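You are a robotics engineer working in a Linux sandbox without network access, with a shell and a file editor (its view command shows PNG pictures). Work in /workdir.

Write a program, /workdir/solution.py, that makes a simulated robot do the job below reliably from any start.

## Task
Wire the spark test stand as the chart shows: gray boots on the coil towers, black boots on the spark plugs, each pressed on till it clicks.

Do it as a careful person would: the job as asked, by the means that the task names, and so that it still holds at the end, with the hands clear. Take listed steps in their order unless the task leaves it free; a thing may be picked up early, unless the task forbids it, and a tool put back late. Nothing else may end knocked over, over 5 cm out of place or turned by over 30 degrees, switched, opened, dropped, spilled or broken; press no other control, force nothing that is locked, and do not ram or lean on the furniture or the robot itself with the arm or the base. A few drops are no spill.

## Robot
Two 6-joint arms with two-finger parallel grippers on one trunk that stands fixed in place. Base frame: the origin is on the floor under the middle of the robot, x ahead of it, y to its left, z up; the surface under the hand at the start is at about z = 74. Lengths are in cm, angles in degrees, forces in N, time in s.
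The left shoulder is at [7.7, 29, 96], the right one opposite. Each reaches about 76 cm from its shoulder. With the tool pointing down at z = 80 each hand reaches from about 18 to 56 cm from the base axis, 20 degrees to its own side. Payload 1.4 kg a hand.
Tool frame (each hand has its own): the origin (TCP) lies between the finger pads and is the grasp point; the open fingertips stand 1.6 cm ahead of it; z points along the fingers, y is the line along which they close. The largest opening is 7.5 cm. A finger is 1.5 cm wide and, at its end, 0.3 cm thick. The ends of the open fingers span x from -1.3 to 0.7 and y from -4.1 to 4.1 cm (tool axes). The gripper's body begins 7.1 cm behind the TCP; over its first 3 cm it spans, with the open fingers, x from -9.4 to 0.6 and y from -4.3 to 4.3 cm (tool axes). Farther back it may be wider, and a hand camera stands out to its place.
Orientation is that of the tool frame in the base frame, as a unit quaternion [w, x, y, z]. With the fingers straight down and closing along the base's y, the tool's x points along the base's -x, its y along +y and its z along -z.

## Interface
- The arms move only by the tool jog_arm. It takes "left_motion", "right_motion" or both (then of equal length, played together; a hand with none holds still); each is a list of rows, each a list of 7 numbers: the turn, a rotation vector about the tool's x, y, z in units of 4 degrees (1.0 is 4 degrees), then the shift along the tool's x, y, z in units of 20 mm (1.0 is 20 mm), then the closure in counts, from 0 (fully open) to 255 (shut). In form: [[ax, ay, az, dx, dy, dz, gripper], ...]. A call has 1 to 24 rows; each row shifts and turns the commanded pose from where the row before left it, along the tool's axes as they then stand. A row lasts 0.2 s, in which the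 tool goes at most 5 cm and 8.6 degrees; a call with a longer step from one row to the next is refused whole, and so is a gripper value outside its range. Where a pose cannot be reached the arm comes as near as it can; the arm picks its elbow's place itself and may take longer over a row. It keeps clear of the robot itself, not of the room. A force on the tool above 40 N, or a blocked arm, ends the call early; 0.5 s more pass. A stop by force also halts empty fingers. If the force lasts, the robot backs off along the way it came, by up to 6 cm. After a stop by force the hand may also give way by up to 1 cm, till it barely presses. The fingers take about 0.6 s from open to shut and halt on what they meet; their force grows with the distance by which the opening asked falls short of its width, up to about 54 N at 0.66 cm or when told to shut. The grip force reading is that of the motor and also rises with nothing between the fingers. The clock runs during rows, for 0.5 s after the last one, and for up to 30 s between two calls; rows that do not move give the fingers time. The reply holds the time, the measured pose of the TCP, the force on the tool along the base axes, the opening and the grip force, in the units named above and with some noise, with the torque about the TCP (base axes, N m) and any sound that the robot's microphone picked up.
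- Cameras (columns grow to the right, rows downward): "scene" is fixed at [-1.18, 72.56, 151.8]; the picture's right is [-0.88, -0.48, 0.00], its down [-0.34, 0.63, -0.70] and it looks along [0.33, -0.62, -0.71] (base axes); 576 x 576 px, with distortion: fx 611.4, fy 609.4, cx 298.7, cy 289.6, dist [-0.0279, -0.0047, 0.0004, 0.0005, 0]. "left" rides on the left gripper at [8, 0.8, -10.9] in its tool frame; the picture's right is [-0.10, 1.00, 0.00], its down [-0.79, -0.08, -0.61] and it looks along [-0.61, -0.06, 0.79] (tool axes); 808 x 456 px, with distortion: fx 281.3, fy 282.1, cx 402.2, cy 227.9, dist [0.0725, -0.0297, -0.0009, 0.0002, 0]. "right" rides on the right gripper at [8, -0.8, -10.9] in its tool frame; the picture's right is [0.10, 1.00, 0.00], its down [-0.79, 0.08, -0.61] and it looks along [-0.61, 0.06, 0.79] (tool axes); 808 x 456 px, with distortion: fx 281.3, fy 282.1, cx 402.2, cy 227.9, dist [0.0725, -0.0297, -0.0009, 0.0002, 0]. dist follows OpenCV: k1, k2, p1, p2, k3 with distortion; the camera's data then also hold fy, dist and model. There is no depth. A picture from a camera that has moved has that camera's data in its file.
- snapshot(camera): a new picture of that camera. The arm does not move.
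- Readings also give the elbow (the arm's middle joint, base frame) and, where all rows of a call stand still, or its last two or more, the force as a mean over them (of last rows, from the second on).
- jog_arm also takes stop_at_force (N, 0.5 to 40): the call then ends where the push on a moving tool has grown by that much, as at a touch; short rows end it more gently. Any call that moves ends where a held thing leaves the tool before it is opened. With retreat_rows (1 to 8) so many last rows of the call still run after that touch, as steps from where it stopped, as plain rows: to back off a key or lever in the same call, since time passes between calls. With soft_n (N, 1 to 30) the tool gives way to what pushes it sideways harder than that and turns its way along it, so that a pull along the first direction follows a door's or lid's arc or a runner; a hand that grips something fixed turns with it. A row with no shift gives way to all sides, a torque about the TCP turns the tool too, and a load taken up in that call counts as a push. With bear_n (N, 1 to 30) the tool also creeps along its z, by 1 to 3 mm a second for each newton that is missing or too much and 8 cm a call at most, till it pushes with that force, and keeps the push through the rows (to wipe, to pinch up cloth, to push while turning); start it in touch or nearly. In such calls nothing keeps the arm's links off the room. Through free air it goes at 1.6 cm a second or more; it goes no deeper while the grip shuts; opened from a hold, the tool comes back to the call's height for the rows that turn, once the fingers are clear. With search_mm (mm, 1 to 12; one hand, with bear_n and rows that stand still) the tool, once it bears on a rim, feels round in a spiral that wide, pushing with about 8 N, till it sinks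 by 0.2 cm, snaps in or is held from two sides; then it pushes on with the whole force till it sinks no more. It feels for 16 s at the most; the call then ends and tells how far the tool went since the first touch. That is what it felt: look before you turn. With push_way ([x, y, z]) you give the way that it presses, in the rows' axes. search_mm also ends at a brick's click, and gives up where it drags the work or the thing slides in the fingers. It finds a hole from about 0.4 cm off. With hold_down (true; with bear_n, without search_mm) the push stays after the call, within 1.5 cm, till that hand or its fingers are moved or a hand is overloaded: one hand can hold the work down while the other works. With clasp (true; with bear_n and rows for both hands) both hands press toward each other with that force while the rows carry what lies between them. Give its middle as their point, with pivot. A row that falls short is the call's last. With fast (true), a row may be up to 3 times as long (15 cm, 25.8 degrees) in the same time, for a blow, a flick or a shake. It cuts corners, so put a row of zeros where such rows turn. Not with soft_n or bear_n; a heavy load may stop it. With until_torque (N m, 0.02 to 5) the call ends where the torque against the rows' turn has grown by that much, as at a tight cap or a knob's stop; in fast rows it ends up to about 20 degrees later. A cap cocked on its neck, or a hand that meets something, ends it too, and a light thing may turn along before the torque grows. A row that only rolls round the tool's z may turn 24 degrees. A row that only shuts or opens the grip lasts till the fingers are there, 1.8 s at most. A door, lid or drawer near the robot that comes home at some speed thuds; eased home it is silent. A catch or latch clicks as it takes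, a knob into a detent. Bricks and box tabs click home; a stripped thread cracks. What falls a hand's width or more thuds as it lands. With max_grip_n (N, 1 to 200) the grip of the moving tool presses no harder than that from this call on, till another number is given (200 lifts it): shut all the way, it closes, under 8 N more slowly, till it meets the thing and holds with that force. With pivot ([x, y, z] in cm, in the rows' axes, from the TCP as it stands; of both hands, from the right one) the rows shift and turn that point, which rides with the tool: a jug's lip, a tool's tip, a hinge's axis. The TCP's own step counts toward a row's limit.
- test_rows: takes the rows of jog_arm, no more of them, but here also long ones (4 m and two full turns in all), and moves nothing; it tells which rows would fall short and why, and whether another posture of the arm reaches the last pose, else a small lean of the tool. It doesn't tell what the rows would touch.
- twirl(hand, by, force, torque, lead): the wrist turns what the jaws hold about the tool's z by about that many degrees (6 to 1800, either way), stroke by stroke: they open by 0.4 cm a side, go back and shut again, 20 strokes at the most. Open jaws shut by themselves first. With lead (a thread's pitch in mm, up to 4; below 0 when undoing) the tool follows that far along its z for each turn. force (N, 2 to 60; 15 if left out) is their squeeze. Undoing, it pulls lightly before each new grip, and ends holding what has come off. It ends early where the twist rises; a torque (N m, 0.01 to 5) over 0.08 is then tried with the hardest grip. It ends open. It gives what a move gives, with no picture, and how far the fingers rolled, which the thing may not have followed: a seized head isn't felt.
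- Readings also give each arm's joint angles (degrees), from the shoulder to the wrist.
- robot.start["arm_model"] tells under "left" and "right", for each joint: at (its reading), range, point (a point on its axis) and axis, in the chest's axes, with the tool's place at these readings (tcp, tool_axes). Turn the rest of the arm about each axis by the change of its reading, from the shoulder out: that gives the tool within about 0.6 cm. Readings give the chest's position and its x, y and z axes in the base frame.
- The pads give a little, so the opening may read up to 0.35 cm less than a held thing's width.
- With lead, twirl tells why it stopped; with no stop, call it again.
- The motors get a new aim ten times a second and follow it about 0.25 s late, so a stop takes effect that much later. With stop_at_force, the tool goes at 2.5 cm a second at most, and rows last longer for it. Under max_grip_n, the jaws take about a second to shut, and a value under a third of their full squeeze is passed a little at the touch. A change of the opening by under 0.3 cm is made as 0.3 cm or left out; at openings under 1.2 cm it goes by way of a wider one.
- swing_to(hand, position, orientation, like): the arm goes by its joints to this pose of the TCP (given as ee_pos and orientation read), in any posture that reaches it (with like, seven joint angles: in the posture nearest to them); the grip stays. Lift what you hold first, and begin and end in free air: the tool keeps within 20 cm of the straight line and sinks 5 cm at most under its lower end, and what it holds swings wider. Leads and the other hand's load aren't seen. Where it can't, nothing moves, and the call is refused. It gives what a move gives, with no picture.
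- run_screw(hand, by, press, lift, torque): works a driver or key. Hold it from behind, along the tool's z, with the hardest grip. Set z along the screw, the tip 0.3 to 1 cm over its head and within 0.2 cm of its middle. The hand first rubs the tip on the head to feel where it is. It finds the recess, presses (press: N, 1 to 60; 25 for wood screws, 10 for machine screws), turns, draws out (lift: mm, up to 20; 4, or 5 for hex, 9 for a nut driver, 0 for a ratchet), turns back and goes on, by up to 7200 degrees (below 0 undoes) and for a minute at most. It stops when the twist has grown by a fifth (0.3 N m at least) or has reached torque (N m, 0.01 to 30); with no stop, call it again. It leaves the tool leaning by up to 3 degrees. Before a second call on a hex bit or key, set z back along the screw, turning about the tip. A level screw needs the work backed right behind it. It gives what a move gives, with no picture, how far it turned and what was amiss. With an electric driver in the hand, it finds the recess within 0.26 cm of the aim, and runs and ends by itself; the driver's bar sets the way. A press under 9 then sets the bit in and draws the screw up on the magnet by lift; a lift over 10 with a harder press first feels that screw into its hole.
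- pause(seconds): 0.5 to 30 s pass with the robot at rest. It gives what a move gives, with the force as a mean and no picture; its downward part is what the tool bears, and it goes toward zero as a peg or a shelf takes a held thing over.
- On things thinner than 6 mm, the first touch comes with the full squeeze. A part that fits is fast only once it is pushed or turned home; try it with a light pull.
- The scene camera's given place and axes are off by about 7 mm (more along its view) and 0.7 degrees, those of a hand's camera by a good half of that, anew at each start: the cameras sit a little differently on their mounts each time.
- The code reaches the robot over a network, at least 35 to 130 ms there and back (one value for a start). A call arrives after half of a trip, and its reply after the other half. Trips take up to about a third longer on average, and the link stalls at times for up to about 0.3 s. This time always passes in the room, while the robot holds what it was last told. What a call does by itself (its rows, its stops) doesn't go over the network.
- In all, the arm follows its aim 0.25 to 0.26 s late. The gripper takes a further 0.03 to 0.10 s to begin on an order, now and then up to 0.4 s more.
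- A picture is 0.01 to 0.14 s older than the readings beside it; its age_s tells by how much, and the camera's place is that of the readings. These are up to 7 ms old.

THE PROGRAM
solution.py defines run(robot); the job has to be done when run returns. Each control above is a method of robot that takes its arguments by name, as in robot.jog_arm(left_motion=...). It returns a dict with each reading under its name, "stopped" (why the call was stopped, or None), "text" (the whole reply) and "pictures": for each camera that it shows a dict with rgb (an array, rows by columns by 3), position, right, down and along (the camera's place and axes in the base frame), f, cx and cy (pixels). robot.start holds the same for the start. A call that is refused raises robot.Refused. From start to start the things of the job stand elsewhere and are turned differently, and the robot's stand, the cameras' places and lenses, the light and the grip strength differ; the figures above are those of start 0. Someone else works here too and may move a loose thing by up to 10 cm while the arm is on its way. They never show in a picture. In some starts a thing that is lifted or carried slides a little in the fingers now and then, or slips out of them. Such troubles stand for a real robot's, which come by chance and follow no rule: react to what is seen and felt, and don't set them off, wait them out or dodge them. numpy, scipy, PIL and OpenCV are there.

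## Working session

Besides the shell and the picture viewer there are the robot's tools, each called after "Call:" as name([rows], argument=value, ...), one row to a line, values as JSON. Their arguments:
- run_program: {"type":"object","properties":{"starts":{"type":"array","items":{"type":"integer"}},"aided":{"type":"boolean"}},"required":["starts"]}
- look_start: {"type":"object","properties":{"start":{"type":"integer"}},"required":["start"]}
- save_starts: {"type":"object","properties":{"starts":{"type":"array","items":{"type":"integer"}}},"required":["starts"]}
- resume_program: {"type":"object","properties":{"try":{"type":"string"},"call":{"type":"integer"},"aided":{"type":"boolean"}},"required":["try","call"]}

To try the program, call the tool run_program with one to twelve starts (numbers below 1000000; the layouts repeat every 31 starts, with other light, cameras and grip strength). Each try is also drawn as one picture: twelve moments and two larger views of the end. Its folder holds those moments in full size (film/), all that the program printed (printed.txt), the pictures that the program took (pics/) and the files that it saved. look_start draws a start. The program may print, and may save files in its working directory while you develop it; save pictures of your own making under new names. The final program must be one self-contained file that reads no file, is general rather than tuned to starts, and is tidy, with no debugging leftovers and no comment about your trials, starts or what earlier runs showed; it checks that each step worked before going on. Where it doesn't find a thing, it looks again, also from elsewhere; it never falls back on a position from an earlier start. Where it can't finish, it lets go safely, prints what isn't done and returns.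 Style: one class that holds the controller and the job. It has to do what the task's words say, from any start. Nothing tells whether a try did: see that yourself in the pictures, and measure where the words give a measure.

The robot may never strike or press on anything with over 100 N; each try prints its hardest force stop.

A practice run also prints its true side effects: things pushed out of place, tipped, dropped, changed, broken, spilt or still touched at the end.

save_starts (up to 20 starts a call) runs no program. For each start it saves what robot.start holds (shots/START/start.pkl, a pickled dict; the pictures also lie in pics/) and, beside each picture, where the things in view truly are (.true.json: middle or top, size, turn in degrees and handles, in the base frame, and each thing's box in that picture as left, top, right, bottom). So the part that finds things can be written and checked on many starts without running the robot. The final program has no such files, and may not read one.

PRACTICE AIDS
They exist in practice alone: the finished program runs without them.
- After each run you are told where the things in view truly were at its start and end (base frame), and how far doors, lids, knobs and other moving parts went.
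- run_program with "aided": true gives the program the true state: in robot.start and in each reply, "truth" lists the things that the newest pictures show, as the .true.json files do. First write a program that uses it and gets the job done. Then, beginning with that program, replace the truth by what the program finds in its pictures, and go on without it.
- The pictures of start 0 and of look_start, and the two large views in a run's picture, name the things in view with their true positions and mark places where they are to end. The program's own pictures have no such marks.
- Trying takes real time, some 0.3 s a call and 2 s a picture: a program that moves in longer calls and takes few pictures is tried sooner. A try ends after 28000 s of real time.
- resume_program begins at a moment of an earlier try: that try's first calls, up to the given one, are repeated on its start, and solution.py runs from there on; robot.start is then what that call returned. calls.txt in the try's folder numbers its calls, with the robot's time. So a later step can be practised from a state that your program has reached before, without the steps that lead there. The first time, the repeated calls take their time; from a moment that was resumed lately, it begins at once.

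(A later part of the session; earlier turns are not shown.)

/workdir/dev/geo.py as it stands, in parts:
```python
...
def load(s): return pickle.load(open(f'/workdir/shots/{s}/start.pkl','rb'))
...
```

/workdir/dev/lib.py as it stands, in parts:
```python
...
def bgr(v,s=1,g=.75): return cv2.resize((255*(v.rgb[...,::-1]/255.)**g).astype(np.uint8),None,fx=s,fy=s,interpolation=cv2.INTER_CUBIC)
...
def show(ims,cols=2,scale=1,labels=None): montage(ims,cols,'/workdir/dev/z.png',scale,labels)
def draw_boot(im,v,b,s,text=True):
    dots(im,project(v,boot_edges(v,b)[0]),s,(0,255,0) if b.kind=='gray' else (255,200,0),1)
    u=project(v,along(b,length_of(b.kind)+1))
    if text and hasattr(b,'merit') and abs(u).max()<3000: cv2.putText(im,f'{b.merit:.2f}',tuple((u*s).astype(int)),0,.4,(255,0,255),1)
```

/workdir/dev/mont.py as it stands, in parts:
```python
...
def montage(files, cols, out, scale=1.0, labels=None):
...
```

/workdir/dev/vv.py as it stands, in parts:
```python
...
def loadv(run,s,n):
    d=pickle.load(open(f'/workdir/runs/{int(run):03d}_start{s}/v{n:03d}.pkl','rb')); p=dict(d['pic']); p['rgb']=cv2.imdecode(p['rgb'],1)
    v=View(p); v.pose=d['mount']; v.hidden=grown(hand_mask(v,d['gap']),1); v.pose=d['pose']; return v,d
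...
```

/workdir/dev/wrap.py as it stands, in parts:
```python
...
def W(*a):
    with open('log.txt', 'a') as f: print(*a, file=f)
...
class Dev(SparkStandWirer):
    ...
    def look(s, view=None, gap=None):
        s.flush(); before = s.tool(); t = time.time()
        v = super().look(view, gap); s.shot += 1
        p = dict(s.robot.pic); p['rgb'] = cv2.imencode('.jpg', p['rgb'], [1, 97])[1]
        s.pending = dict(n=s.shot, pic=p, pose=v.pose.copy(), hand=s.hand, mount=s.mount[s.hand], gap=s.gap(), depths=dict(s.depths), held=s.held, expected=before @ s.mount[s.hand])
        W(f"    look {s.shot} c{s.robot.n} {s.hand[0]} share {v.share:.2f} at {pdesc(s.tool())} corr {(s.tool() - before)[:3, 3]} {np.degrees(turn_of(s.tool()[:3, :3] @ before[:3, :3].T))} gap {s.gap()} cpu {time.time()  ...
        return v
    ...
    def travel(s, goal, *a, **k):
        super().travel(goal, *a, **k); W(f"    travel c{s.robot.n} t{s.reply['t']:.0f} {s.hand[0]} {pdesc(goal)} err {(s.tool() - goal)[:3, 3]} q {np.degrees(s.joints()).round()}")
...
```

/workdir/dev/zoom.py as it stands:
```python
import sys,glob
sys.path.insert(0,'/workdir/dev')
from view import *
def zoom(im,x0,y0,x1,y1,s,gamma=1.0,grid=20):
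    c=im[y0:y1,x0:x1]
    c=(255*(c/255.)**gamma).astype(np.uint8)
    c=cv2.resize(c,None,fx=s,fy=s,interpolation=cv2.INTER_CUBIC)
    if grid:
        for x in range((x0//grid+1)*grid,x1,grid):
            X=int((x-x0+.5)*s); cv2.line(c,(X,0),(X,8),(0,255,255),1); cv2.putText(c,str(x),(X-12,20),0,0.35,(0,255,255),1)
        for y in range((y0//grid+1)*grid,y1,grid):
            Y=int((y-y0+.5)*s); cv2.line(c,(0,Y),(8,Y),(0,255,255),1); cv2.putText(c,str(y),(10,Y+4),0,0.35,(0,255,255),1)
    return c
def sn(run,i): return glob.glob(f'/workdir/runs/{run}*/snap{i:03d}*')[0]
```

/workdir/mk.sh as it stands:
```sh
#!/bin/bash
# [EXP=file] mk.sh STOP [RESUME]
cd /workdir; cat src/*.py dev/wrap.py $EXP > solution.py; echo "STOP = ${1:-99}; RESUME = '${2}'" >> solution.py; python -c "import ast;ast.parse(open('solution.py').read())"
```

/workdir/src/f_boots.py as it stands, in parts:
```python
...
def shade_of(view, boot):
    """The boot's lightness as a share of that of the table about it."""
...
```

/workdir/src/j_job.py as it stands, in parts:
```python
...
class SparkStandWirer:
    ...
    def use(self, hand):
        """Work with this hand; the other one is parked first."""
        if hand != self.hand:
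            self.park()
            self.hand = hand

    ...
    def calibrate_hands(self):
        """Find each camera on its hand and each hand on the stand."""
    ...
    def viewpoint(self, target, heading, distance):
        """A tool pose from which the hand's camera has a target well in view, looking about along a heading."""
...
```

```bash
cd /workdir; for s in 1 2 5; do echo $s; grep "# SC" runs/018_start$s/log.txt | sed 's/  */ /g; s/\[ /[/g' | cut -c1-230; python dev/lg.py 18 $s 0 sv | grep -v "# SC" | tail -6; done; python dev/lg.py 18 8 0 lop | tail; cd dev; python - <<'E'
from lib import *
ims=[]
for s in (1,2):
    for f in sorted(glob.glob(f'/workdir/runs/018_start{s}/sc_*.png'))[1:]:
        ims.append(cv2.imread(f)[130:460,130:460])
montage(ims,6,'/workdir/dev/z.png',0.85)
E
```

```text
1
 # SC 0 [-20.77 -46.47 26.96] y-57 l0 p3 
 # SC a05 [-6.67 19.93 6.59] y-97 l-0 p16 r[-3.8 29.2 2.6] | g[-7. 19.9 5.9] y60 t90
 # SC a10 [-6.53 19.77 11.81] y-97 l-0 p16 r[-3.6 29. 6.9] | g[-6.9 19.7 11.1] y68 t90 | b[-2.2 18.8 1.7] y-42 t70
 # SC a15 [-6.67 19.82 16.7 ] y-97 l-0 p16 r[-4. 29.7 11.2] | g[-7.1 19.8 16.1] y66 t90 | b[-1.9 21.4 2.3] y-49 t51
 # SC a20 [-6.66 19.9 21.62] y-97 l-0 p16 r[-4.3 30.4 15.3] | g[-7.2 19.8 21. ] y61 t90 | b[-1.8 24.8 3.6] y-47 t33
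 # SC a26 [-6.56 19.87 27.77] y-97 l-0 p16 r[-4.1 30.2 21.6] | g[-7.1 19.7 27.2] y86 t91 | b[-1.3 24. 10.4] y-46 t36
 # SC b08 [-5.29 12.01 26.55] y-0 l0 p17 r[-16.4 13.6 20.1] | g[-5.6 12. 25.9] y-176 t91 | b[-10.6 17.3 8.9] y52 t37
 # SC b14 [-5.2 11.99 20.52] y0 l0 p17 r[-16.3 13.6 14.1] | g[-5.6 11.9 19.8] y-172 t91 | b[-10.5 17. 2.8] y51 t36
 # SC b19 [-5.22 12.07 15.58] y0 l0 p17 r[-16.3 13.6 11.1] | g[-5.5 12. 14.9] y-177 t92 | b[-9.2 17.5 2.4] y43 t49
 # SC b24 [-5.2 11.98 10.72] y0 l0 p17 r[-15.7 13.7 6.5] | g[-5.4 12. 10. ] y-177 t92 | b[-6.7 18.4 1.6] y61 t71
 # SC b28 [-5.22 9.09 6.66] y-0 l0 p17 r[-15.6 11.1 2.4] | g[-5.4 9.3 5.9] y-178 t91 | b[-6.7 17.9 0.9] y108 t88
 # SC b30 [-5.13 2. 4.61] y-0 l-0 p17 r[-15.6 5.4 1.3] | g[-5.3 2.2 3.7] y180 t91 | b[-7. 13.6 0.9] y118 t90
 # SC c [-21.62 58.61 27.07] y58 l-0 p4 r[-11.7 3.9 1.5] | g[-0.5 2.2 3.8] y126 t90 | b[-5.6 13.7 0.9] y133 t90
     slide D -0.7 1.38/-2 1.24/-5(-0.2,-0.1) 1.14/1(-0.2,-0.1) 1.06/-6(-0.2,-0.1) 0.98/-8(-0.2,-0.1) 0.91/-11(-0.2,-0.1) 0.87/-11 0.79/-8(-0.2,-0.1) 0.50/-10(-0.2,-0.2)
!! call 92 None ['heard: pop']
     -3.66/1(0.7,-1.1) -3.63/-2(0.7,-1.0)
     slide C 1.7 0.07/2 0.36/3 0.43/5 0.54/10 0.68/6 0.89/4 1.13/7 1.23/10 1.31/11 1.38/8 1.47/9 1.54/15 1.24/4
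   seen C g[-0.88 6 3.8] yaw-0 up-1 m1.04 mouth [1.22 -0.01 0]
== end 135.0 280.4961256980896
2
 # SC 0 [-20.96 -56.03 27.15] y-55 l-2 p2 
 # SC a05 [-6.51 25. 6.84] y-89 l7 p12 r[-5.9 34.9 2.4] | g[-7.1 25. 6. ] y164 t92 | r[-8.5 23.1 3.4] | b[-6.5 13. 1.2] y-155 t81
 # SC a10 [-6.59 24.91 11.99] y-89 l7 p12 r[-5.8 34.8 6.8] | g[-7.3 25. 11.2] y164 t92 | b[-2.4 25.1 1.7] y-41 t70 | r[-8.5 24.1 6.8] | g[-11.3 15.7 1.7] y-132 t67 | b[-6.5 15. 1.9] y-128 t64
 # SC a15 [-6.46 24.99 16.82] y-89 l7 p12 r[-5.9 35.2 10.9] | g[-7.2 25. 16.1] y163 t92 | b[-2.3 27.2 2.3] y-46 t51 | r[-8.1 25.9 10. ] | g[-10.5 20.1 2.2] y-136 t48 | b[-6.6 18.9 2.5] y-133 t42
 # SC a20 [-6.49 24.89 21.95] y-89 l7 p12 r[-6.1 36. 15.4] | g[-7.3 25. 21.2] y163 t92 | b[-1.1 31.2 4. ] y-34 t34 | r[-6.5 42.1 11.1] | g[-9.1 38.3 2.2] y177 t44 | b[-4.8 36.6 2.7] y-174 t28
 # SC a26 [-6.44 24.93 27.96] y-89 l7 p12 r[-6.6 35.1 19.6] | g[-7.4 25. 27.2] y163 t92 | b[-0.8 29.5 8.2] y-10 t40 | r[-6.6 40. 11.9] | g[-9.1 37.8 2.3] y-178 t33 | b[-4.8 36.1 2.7] y-173 t18
 # SC b08 [-5.2 11.98 26.55] y0 l0 p13 r[-16.9 12.8 19.1] | g[-5.3 12.9 25.7] y-174 t92 | b[-14.7 15.7 5.2] y64 t17 | r[-11.1 16.5 1.1] | g[-11.4 26.2 1.2] y-174 t86 | b[-9.3 26.2 0.9] y170 t92
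 # SC b14 [-5.06 12.04 20.63] y0 l0 p13 r[-15.8 13.9 14.1] | g[-5.2 12.8 19.8] y-174 t92 | b[-9.4 17.4 3.2] y50 t39 | r[-10.9 16.4 0.7] | g[-11.1 26.2 1.2] y-175 t87 | b[-9.1 26.2 0.9] y178 t94
 # SC b19 [-5.19 12.03 15.68] y0 l0 p13 r[-16.1 13.9 11.1] | g[-5.2 12.8 14.9] y-173 t92 | b[-8.9 17.6 2.4] y40 t47 | r[-10.9 16.4 0.7] | g[-11.2 26.2 1.2] y-176 t86 | b[-9.1 26.2 0.9] y178 t94
 # SC b24 [-5.02 12.07 10.73] y0 l0 p13 r[-15.3 14.2 6.3] | g[-5. 12.8 9.9] y-174 t92 | b[-6.1 18.6 1.6] y59 t72 | r[-10.9 16.4 0.7] | g[-11.2 26.2 1.2] y-176 t86 | b[-9.1 26.2 0.9] y178 t94
 # SC b28 [-5.17 9.03 6.53] y-0 l-0 p13 r[-15.2 11.9 2.5] | g[-5. 9.9 5.7] y179 t92 | b[-6.2 18.2 1. ] y97 t86 | r[-10.9 16.4 0.6] | g[-11. 26.1 1.4] y-170 t89 | b[-9. 26.1 0.9] y-174 t94
 # SC b30 [-5.14 2.12 4.59] y-0 l-0 p13 r[-15. 6.9 1.5] | g[-4.8 3. 3.6] y-177 t92 | b[-6.6 15.7 1.1] y64 t85 | r[-10.9 16.4 0.6] | g[-11. 26.1 1.4] y-167 t90 | b[-9. 26.1 0.9] y-171 t95
 # SC c [-21.43 48.85 26.66] y57 l-0 p5 r[-12.1 4.6 1.6] | g[-0.5 2.6 3.7] y179 t93 | b[-6.5 15.2 1. ] y106 t86 | r[-10.9 16.4 0.6] | g[-11.1 26.1 1.3] y-171 t89 | b[-9. 26.1 0.9] y-174 t95
     slide D -0.7 1.23/-4 1.17/-1 1.15/-4 1.05/-8 0.94/-10 0.88/-9 0.84/-13 0.76/-11 0.57/-14
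!! call 88 None ['heard: pop']
     -4.21/-1(0.8,-1.2) -4.06/-3(0.7,-1.2)
     slide C 1.7 -0.11/4 0.14/4 0.21/7 0.33/7 0.46/9 0.54/6 0.97/9 1.07/12 1.13/10 1.18/14 1.27/15 SNAP 1.65/14 1.40/2
   seen C g[-0.53 6 3.8] yaw0 up0 m1.04 mouth [1.57 0 0.05]
== end 136.6 320.146253824234
5
 # SC 0 [-15.35 -50.46 26.95] y-57 l-3 p-0 
 # SC a05 [-7.69 20.8 7.1 ] y-114 l8 p14 g[-9.6 13. 1. ] y-13 t90 | r[-2.3 29.5 2.4] | g[-7.7 21.3 6.2] y101 t91
 # SC a10 [-7.76 20.76 12.11] y-114 l8 p14 r[-4.2 21.4 1.9] | r[-2.5 29.4 6. ] | g[-7.8 21.3 11.2] y102 t91
 # SC a15 [-7.76 20.82 17.08] y-114 l8 p14 r[-5.3 22. 1.9] | b[-7.4 12.3 1.1] y168 t84 | r[-2.2 29.7 10.8] | g[-7.8 21.4 16.2] y102 t91 | b[-3. 20.8 2.2] y-66 t54
 # SC a20 [-7.74 20.81 21.93] y-114 l8 p14 r[-4.3 21.9 0.5] | g[-9.4 12.9 1. ] y-12 t90 | b[-6.2 11.9 0.9] y-10 t91 | r[-2.3 31. 15.2] | g[-7.8 21.3 21.1] y105 t91 | b[-0.1 24.9 3.4] y-58 t31
 # SC a26 [-7.77 20.67 28.05] y-114 l8 p14 r[-4.3 21.9 0.5] | g[-9.4 12.9 1. ] y-12 t90 | b[-6.2 11.9 0.9] y-12 t90 | r[-2.3 30.4 21.5] | g[-7.9 21.1 27.2] y110 t91 | b[-1.5 23.6 10.3] y-66 t36
 # SC b08 [-5.15 11.99 26.85] y0 l-0 p14 r[-4.3 21.9 0.5] | g[-9.4 12.9 1. ] y-12 t90 | b[-6.2 11.9 0.9] y-12 t90 | r[-15.6 14. 19.9] | g[-4.7 12.9 25.9] y103 t92 | b[-10. 17.4 8.3] y55 t34
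 # SC b14 [-5.12 11.94 20.92] y0 l-0 p14 r[-4.3 21.9 0.5] | g[-9.4 12.9 1. ] y-12 t90 | b[-6.2 11.9 0.9] y-10 t91 | r[-15.7 14.1 14.7] | g[-4.7 12.8 19.9] y103 t92 | b[-10. 17.5 3.6] y50 t36
 # SC b19 [-5.23 12.11 15.81] y0 l-0 p13 r[-4.3 21.9 0.5] | g[-9.3 12.9 1. ] y-11 t90 | b[-6.2 11.9 0.9] y-13 t90 | r[-16.2 13.9 12.5] | g[-4.8 13. 14.8] y102 t91 | b[-10. 17.5 3.5] y39 t42
 # SC b24 [-5.24 12.06 10.89] y0 l-0 p13 r[-4.3 21.9 0.6] | g[-9.3 12.9 1. ] y-10 t91 | b[-6.2 11.9 0.9] y-13 t90 | r[-15.8 13.6 10.5] | g[-4.8 12.9 9.9] y102 t91 | b[-9.8 17.6 3.5] y19 t43
 # SC b28 [-5.43 9.1 6.73] y-0 l-0 p13 r[-4.2 21.9 0.6] | g[-9.2 12.9 1. ] y-8 t91 | b[-6.1 11.9 0.9] y-16 t90 | r[-15.5 11.3 8.9] | g[-4.8 10.1 5.7] y97 t91 | b[-9.6 17.2 3.5] y10 t46
 # SC b30 [-5.14 2.06 4.78] y-0 l-0 p14 r[-4.3 21.9 0.5] | g[-9.3 12.9 1. ] y-12 t90 | b[-6.2 11.9 0.9] y-7 t91 | r[-13.9 6.9 6.1] | g[-4.3 3.1 3.6] y103 t91 | b[-7. 16.1 1.8] y-26 t69
 # SC c [-16.48 53.56 26.89] y56 l-1 p4 r[-4.2 21.8 0.5] | g[-9.1 12.9 1. ] y-11 t90 | b[-6.1 11.9 0.9] y-13 t90 | r[-11.4 4.8 2.2] | g[0.2 2.8 3.8] y91 t90 | b[-6.8 16. 2.1] y114 t85
     slide D -0.7 1.43/-0 1.33/-5 1.25/-3 1.15/-3 1.07/-8 1.04/-9 1.00/-11 0.83/-6
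!! call 94 None ['heard: pop']
     -2.68/-0(0.7,-1.0) -2.94/-1(0.8,-1.0)
     slide C 1.7 -0.18/2 0.25/2 0.30/6 0.38/7 0.58/6 0.73/9 1.17/8 1.23/11 1.28/9 1.34/13 1.42/11 1.53/17 1.20/-1
   seen C g[-0.87 6 3.81] yaw0 up-1 m1.04 mouth [1.23 0 0.02]
== end 139.4 327.9223487377167
   plan g[26.72 22.63 0.99] yaw-78 up0 m1.04 -> left cost 1.18 grip [1.85 0 0.57] y-0 l0 p45 cpu 0.1
   plan g[17.97 15.65 1.02] yaw-81 up0 m1.04 -> left cost 0.11 grip [2.14 0 0.85] y-0 l0 p22 cpu 0.1
   plan g[-11.31 19.43 1.02] yaw-81 up1 m1.00 -> left cost 0.11 grip [2.14 0 0.85] y-0 l0 p22 cpu 0.2
   plan g[-11.31 19.43 1.02] yaw-81 up1 m1.00 -> left cost 0.11 grip [2.14 0 0.85] y-0 l0 p22 cpu 0.4
   look 7 c19 l share 0.83 at [-11.24 19.43 7.02] y-81 l1 p22 corr [-0.02 -0.14 0.04] [0.28 -0.55 0.06] gap 3.23 cpu 2.2
   plan g[-11.45 19.41 1] yaw-84 up-0 m1.04 -> left cost 0.11 grip [2.14 0 0.85] y-0 l0 p22 cpu 0.1
   look 8 c22 l share 0.82 at [-11.3 19.3 3.96] y-83 l0 p22 corr [0.12 0 -0.06] [-0.1 -0.08 0.39] gap 3.23 cpu 1.3
   look 9 c24 l share 0.84 at [-11.29 19.23 1.95] y-84 l0 p22 corr [0.02 -0.11 -0.02] [0.04 -0.1 0.03] gap 3.23 cpu 1.3
RuntimeError: the boot isn't where it was seen
== end 40.2 53.00766468048096
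```

View /workdir/dev/z.png

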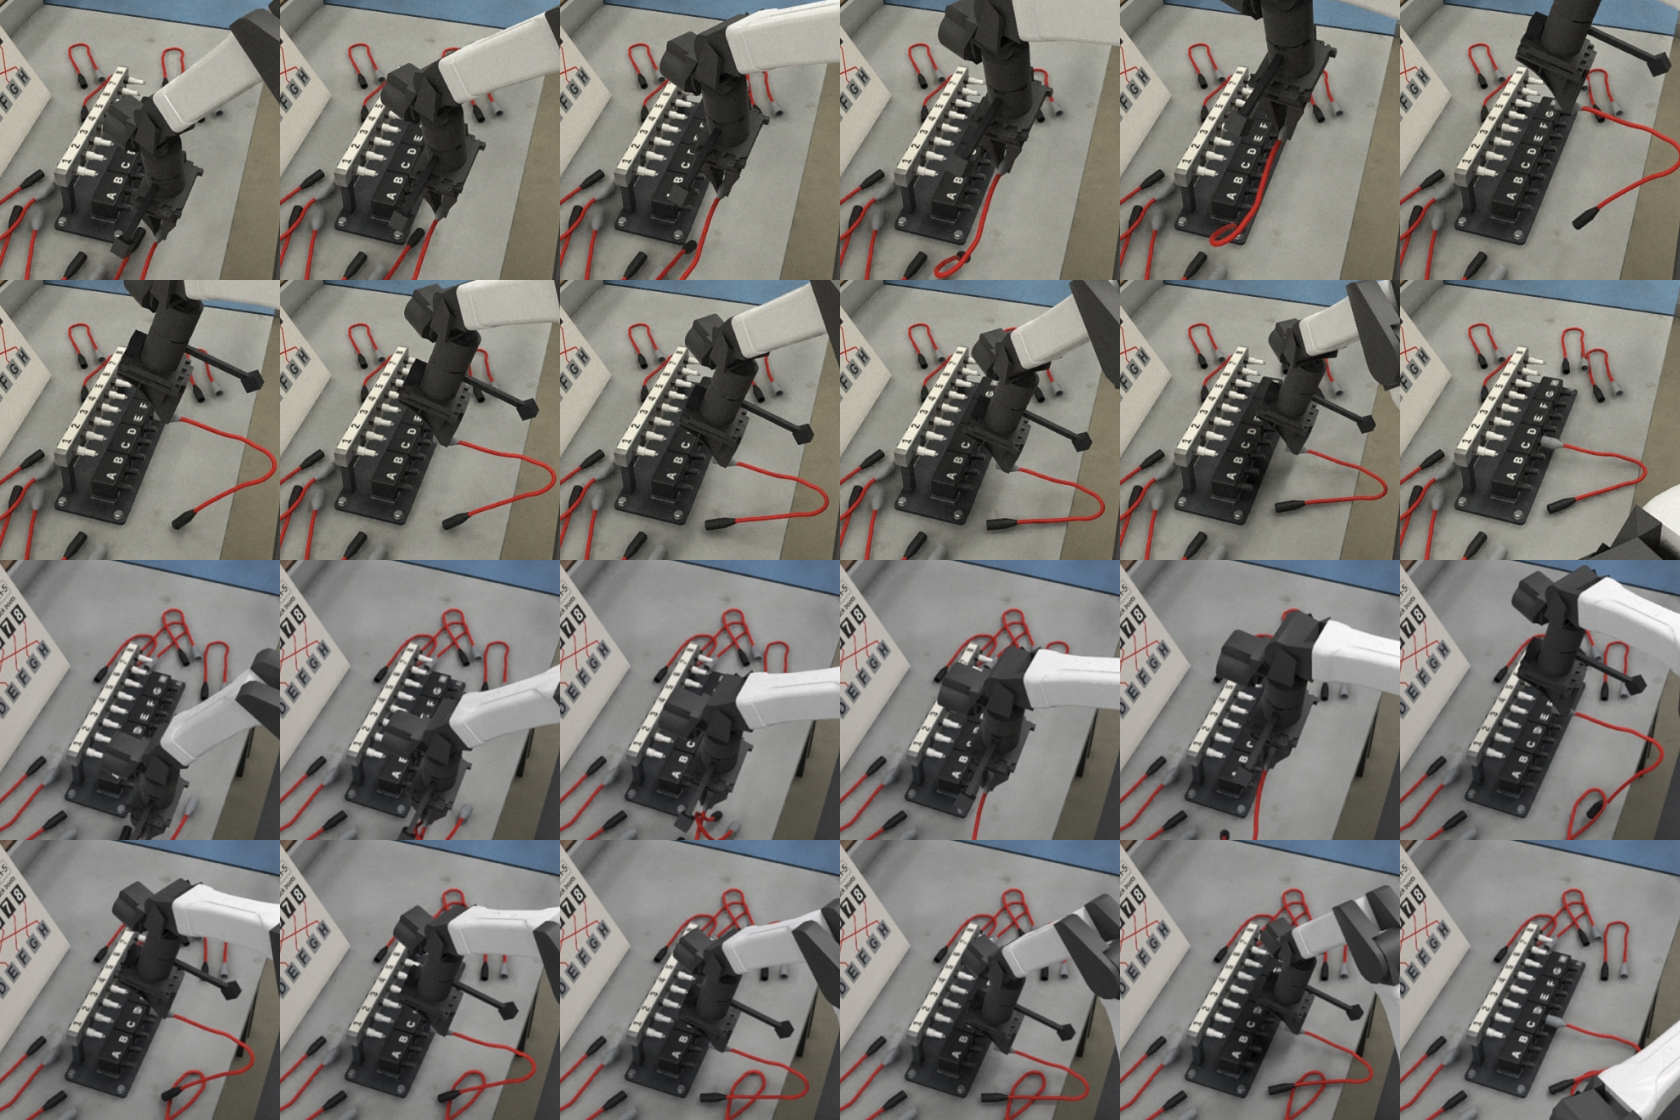

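```bash
cd /workdir; python dev/lg.py 18 2 0 lo | head -4; python dev/lg.py 17 2 0-20 h | grep -B3 -A1 "slipped"; cd dev; python - <<'E'
from vv import *
ims=[]
for r,s,n in ((18,2,5),(18,2,6),(18,5,5),(18,8,9)):
    v,d=loadv(r,s,n); im=bgr(v,1,.7)
    for b in d['loose']: draw_boot(im,v,b,1)
    for pose,b0,b in d['fits'][-1:]: draw_boot(im,v,b,1); print(b.merit,shade_of(v,b))
    print(v.pose[:3,3]); ims.append(im)
show(ims,2)
E
```

```text
== op 0
# SC 0 [-20.96 -56.03 27.15] y-55 l-2 p2
   look 5 c15 l share 0.89 at [-2.69 26.02 15.85] y-90 l-0 p0 corr [0.03 -0.04 -0.01] [-0.3 -0.01 -0.04] gap 3.22 cpu 1.6
   look 6 c17 l share 0.98 at [11.95 26.27 14.96] y-90 l15 p0 corr [-0.22 -0.12 -0.11] [-0.02 -0.17 -0.14] gap 3.22 cpu 1.4
== op 0 D->D c10 t18 real 26
# NOTE lead D, post D: the boot slipped out
# NOTE lead D, post D: the boot isn't where it was seen
[-2.1  33.69 26.61]
[ 9.66 33.92 25.53]
[-1.97 33.76 26.6 ]
1.04 0.46553904
[-11.89  30.67   9.67]
```

View /workdir/dev/z.png

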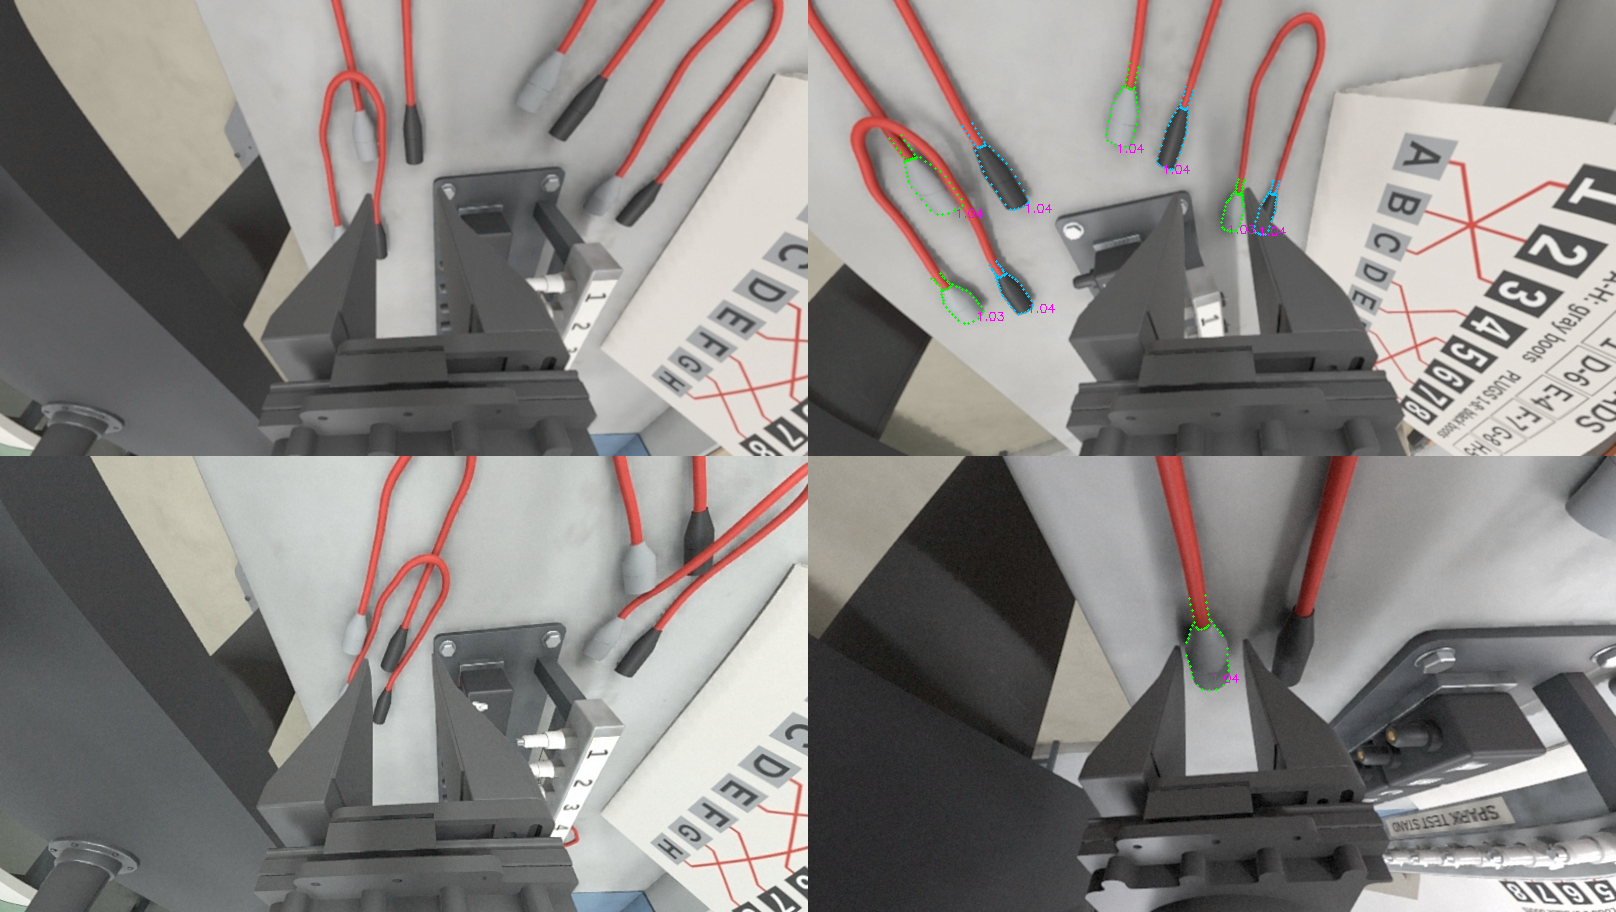

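View /workdir/dev/z2.png

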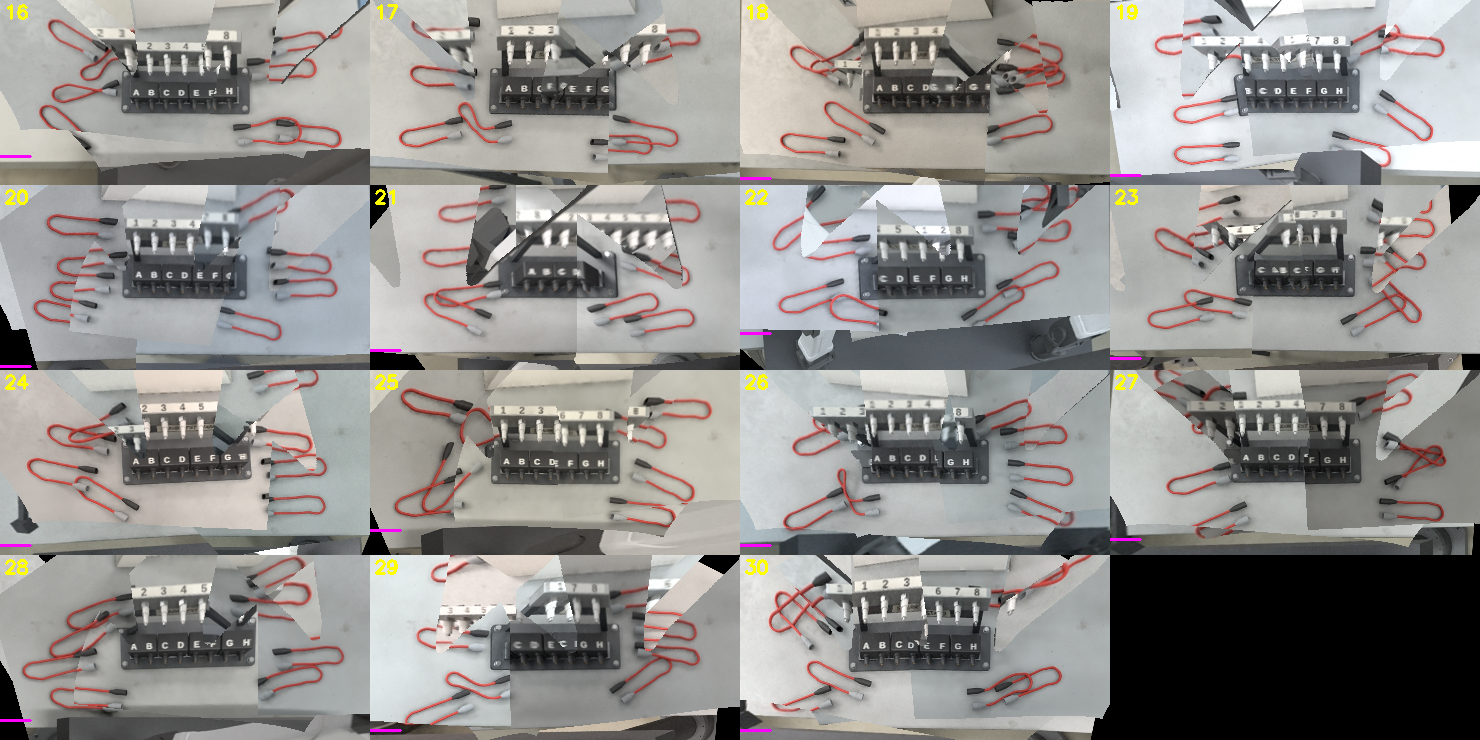

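```bash
cd /workdir; python -c "
import pickle;S=pickle.load(open('dev/stands.pkl','rb'))
print(' '.join(f'{s}:({S[s][0]:.0f},{S[s][1]:.0f},{S[s][3]*57.3:.0f})' for s in range(31)))"; python dev/lg.py 17 2 0 lhbq | head -20
```

```text
0:(35,12,-1) 1:(40,-6,-1) 2:(40,6,0) 3:(30,-11,-6) 4:(30,-10,-1) 5:(36,0,1) 6:(43,-8,0) 7:(42,-2,3) 8:(35,-4,-1) 9:(46,12,1) 10:(36,7,-4) 11:(35,28,1) 12:(34,2,0) 13:(37,10,3) 14:(33,11,0) 15:(35,-6,1) 16:(30,10,0) 17:(42,7,1) 18:(36,-1,3) 19:(35,-11,1) 20:(37,5,-1) 21:(32,11,-1) 22:(27,-6,-4) 23:(34,2,-4) 24:(35,11,-3) 25:(31,-2,-3) 26:(35,-5,-1) 27:(34,-1,-1) 28:(32,1,0) 29:(35,-3,-1) 30:(35,-5,3)
== op 0 D->D c10 t18 real 26
   look 5 c14 l share 0.88 at [-2.65 26.11 15.87] y-90 l-0 p0 corr [0.06 -0.05 0.02] [-0.25 -0.03 -0.08] gap 3.22 cpu 2.0
   look 6 c16 l share 0.98 at [11.88 26.05 14.95] y-90 l15 p0 corr [-0.2 -0.18 -0.12] [-0.08 -0.08 -0.16] gap 3.22 cpu 1.7
   look 7 c18 l share 0.82 at [-6.57 24.96 7] y-91 l1 p22 corr [-0.08 -0.03 0.07] [-0.02 -0.45 0.24] gap 3.22 cpu 2.2
   look 8 c21 l share 0.83 at [-7.03 24.86 3.9] y-90 l7 p13 corr [-0.05 -0.01 -0.15] [-0.08 -0.09 0.2] gap 3.22 cpu 1.5
   look 9 c23 l share 0.84 at [-6.56 24.82 1.93] y-90 l7 p12 corr [0.07 -0.08 -0.04] [-0.08 -0.11 0.12] gap 3.22 cpu 1.5
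   boot g[-6.48 24.83 1.06] yaw-89 up-0 m1.04 | est-true [0.65 -0.61 -0.05] up -0.4 tilt 91
   squeeze gap 1.27 50.0
   look 10 c26 l share 0.82 at [-6.94 24.85 6.14] y-89 l8 p12 corr [-0.14 0.1 0.12] [0.16 0.14 -0] gap 1.27 cpu 1.5
# NOTE lead D, post D: the boot slipped out
   look 11 c30 l share 0.87 at [-2.53 26.08 16] y-90 l0 p-0 corr [0.07 0.03 0.05] [-0.12 0.11 0] gap 3.16 cpu 1.9
   look 12 c32 l share 1.00 at [12.24 25.73 15.17] y-90 l15 p0 corr [-0.11 -0.16 -0.1] [-0.09 0.06 -0.19] gap 3.16 cpu 1.3
   look 13 c34 l share 0.85 at [-11.04 13.08 7.04] y-92 l0 p21 corr [-0.03 -0.04 0.03] [0 -0.07 -0.11] gap 3.16 cpu 1.9
   look 14 c36 l share 0.87 at [-11.1 13.27 4.11] y-92 l0 p21 corr [0.04 0.04 -0.05] [0.04 -0.06 0.04] gap 3.16 cpu 1.5
   look 15 c38 l share 0.84 at [-10.96 13.27 1.92] y-92 l-0 p21 corr [-0.02 -0.03 0.04] [-0.01 0.08 -0.04] gap 3.16 cpu 1.4
# NOTE lead D, post D: the boot isn't where it was seen
   look 16 c41 l share 0.85 at [-2.68 25.95 15.74] y-90 l0 p-0 corr [0.05 -0.04 0.03] [-0.2 0.1 -0.02] gap 3.16 cpu 1.4
   look 17 c43 l share 0.97 at [12.02 25.86 15.12] y-90 l15 p-0 corr [-0.11 -0.1 -0.11] [-0 0.05 -0.16] gap 3.16 cpu 1.9
   look 18 c45 l share 0.84 at [-6.66 24.36 7.07] y-87 l0 p21 corr [-0 0.06 0.08] [0.08 -0.14 0.12] gap 3.16 cpu 1.8
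   look 19 c47 l share 0.81 at [-7.08 24.31 4.12] y-86 l7 p13 corr [-0.03 -0.04 -0.12] [-0.11 -0.04 0.12] gap 3.16 cpu 1.4
```

```bash
cd /workdir; sed -i 's/expected=before @ s.mount\[s.hand\])/expected=before @ s.mount[s.hand], truth=getattr(s.robot, "truth", None), errors=s.errors.copy(), share=v.share)/' dev/wrap.py
cat > dev/xb.py <<'E'
class Dev(Dev):
    def run(s):
        s.calibrate_hands(); W('== op 0')
        for side, hand in ((1, 'left'), (-1, 'right')):
            s.use(hand)
            for x, y, d in ((-4, 25, 28), (16, 25, 28), (14, 39, 29), (-4, 39, 29)):
                s.travel(s.viewpoint([x, y * side, 0], -90 * side, d)); s.look()
E
EXP=dev/xb.py ./mk.sh 99
```

```text
(no output)
```

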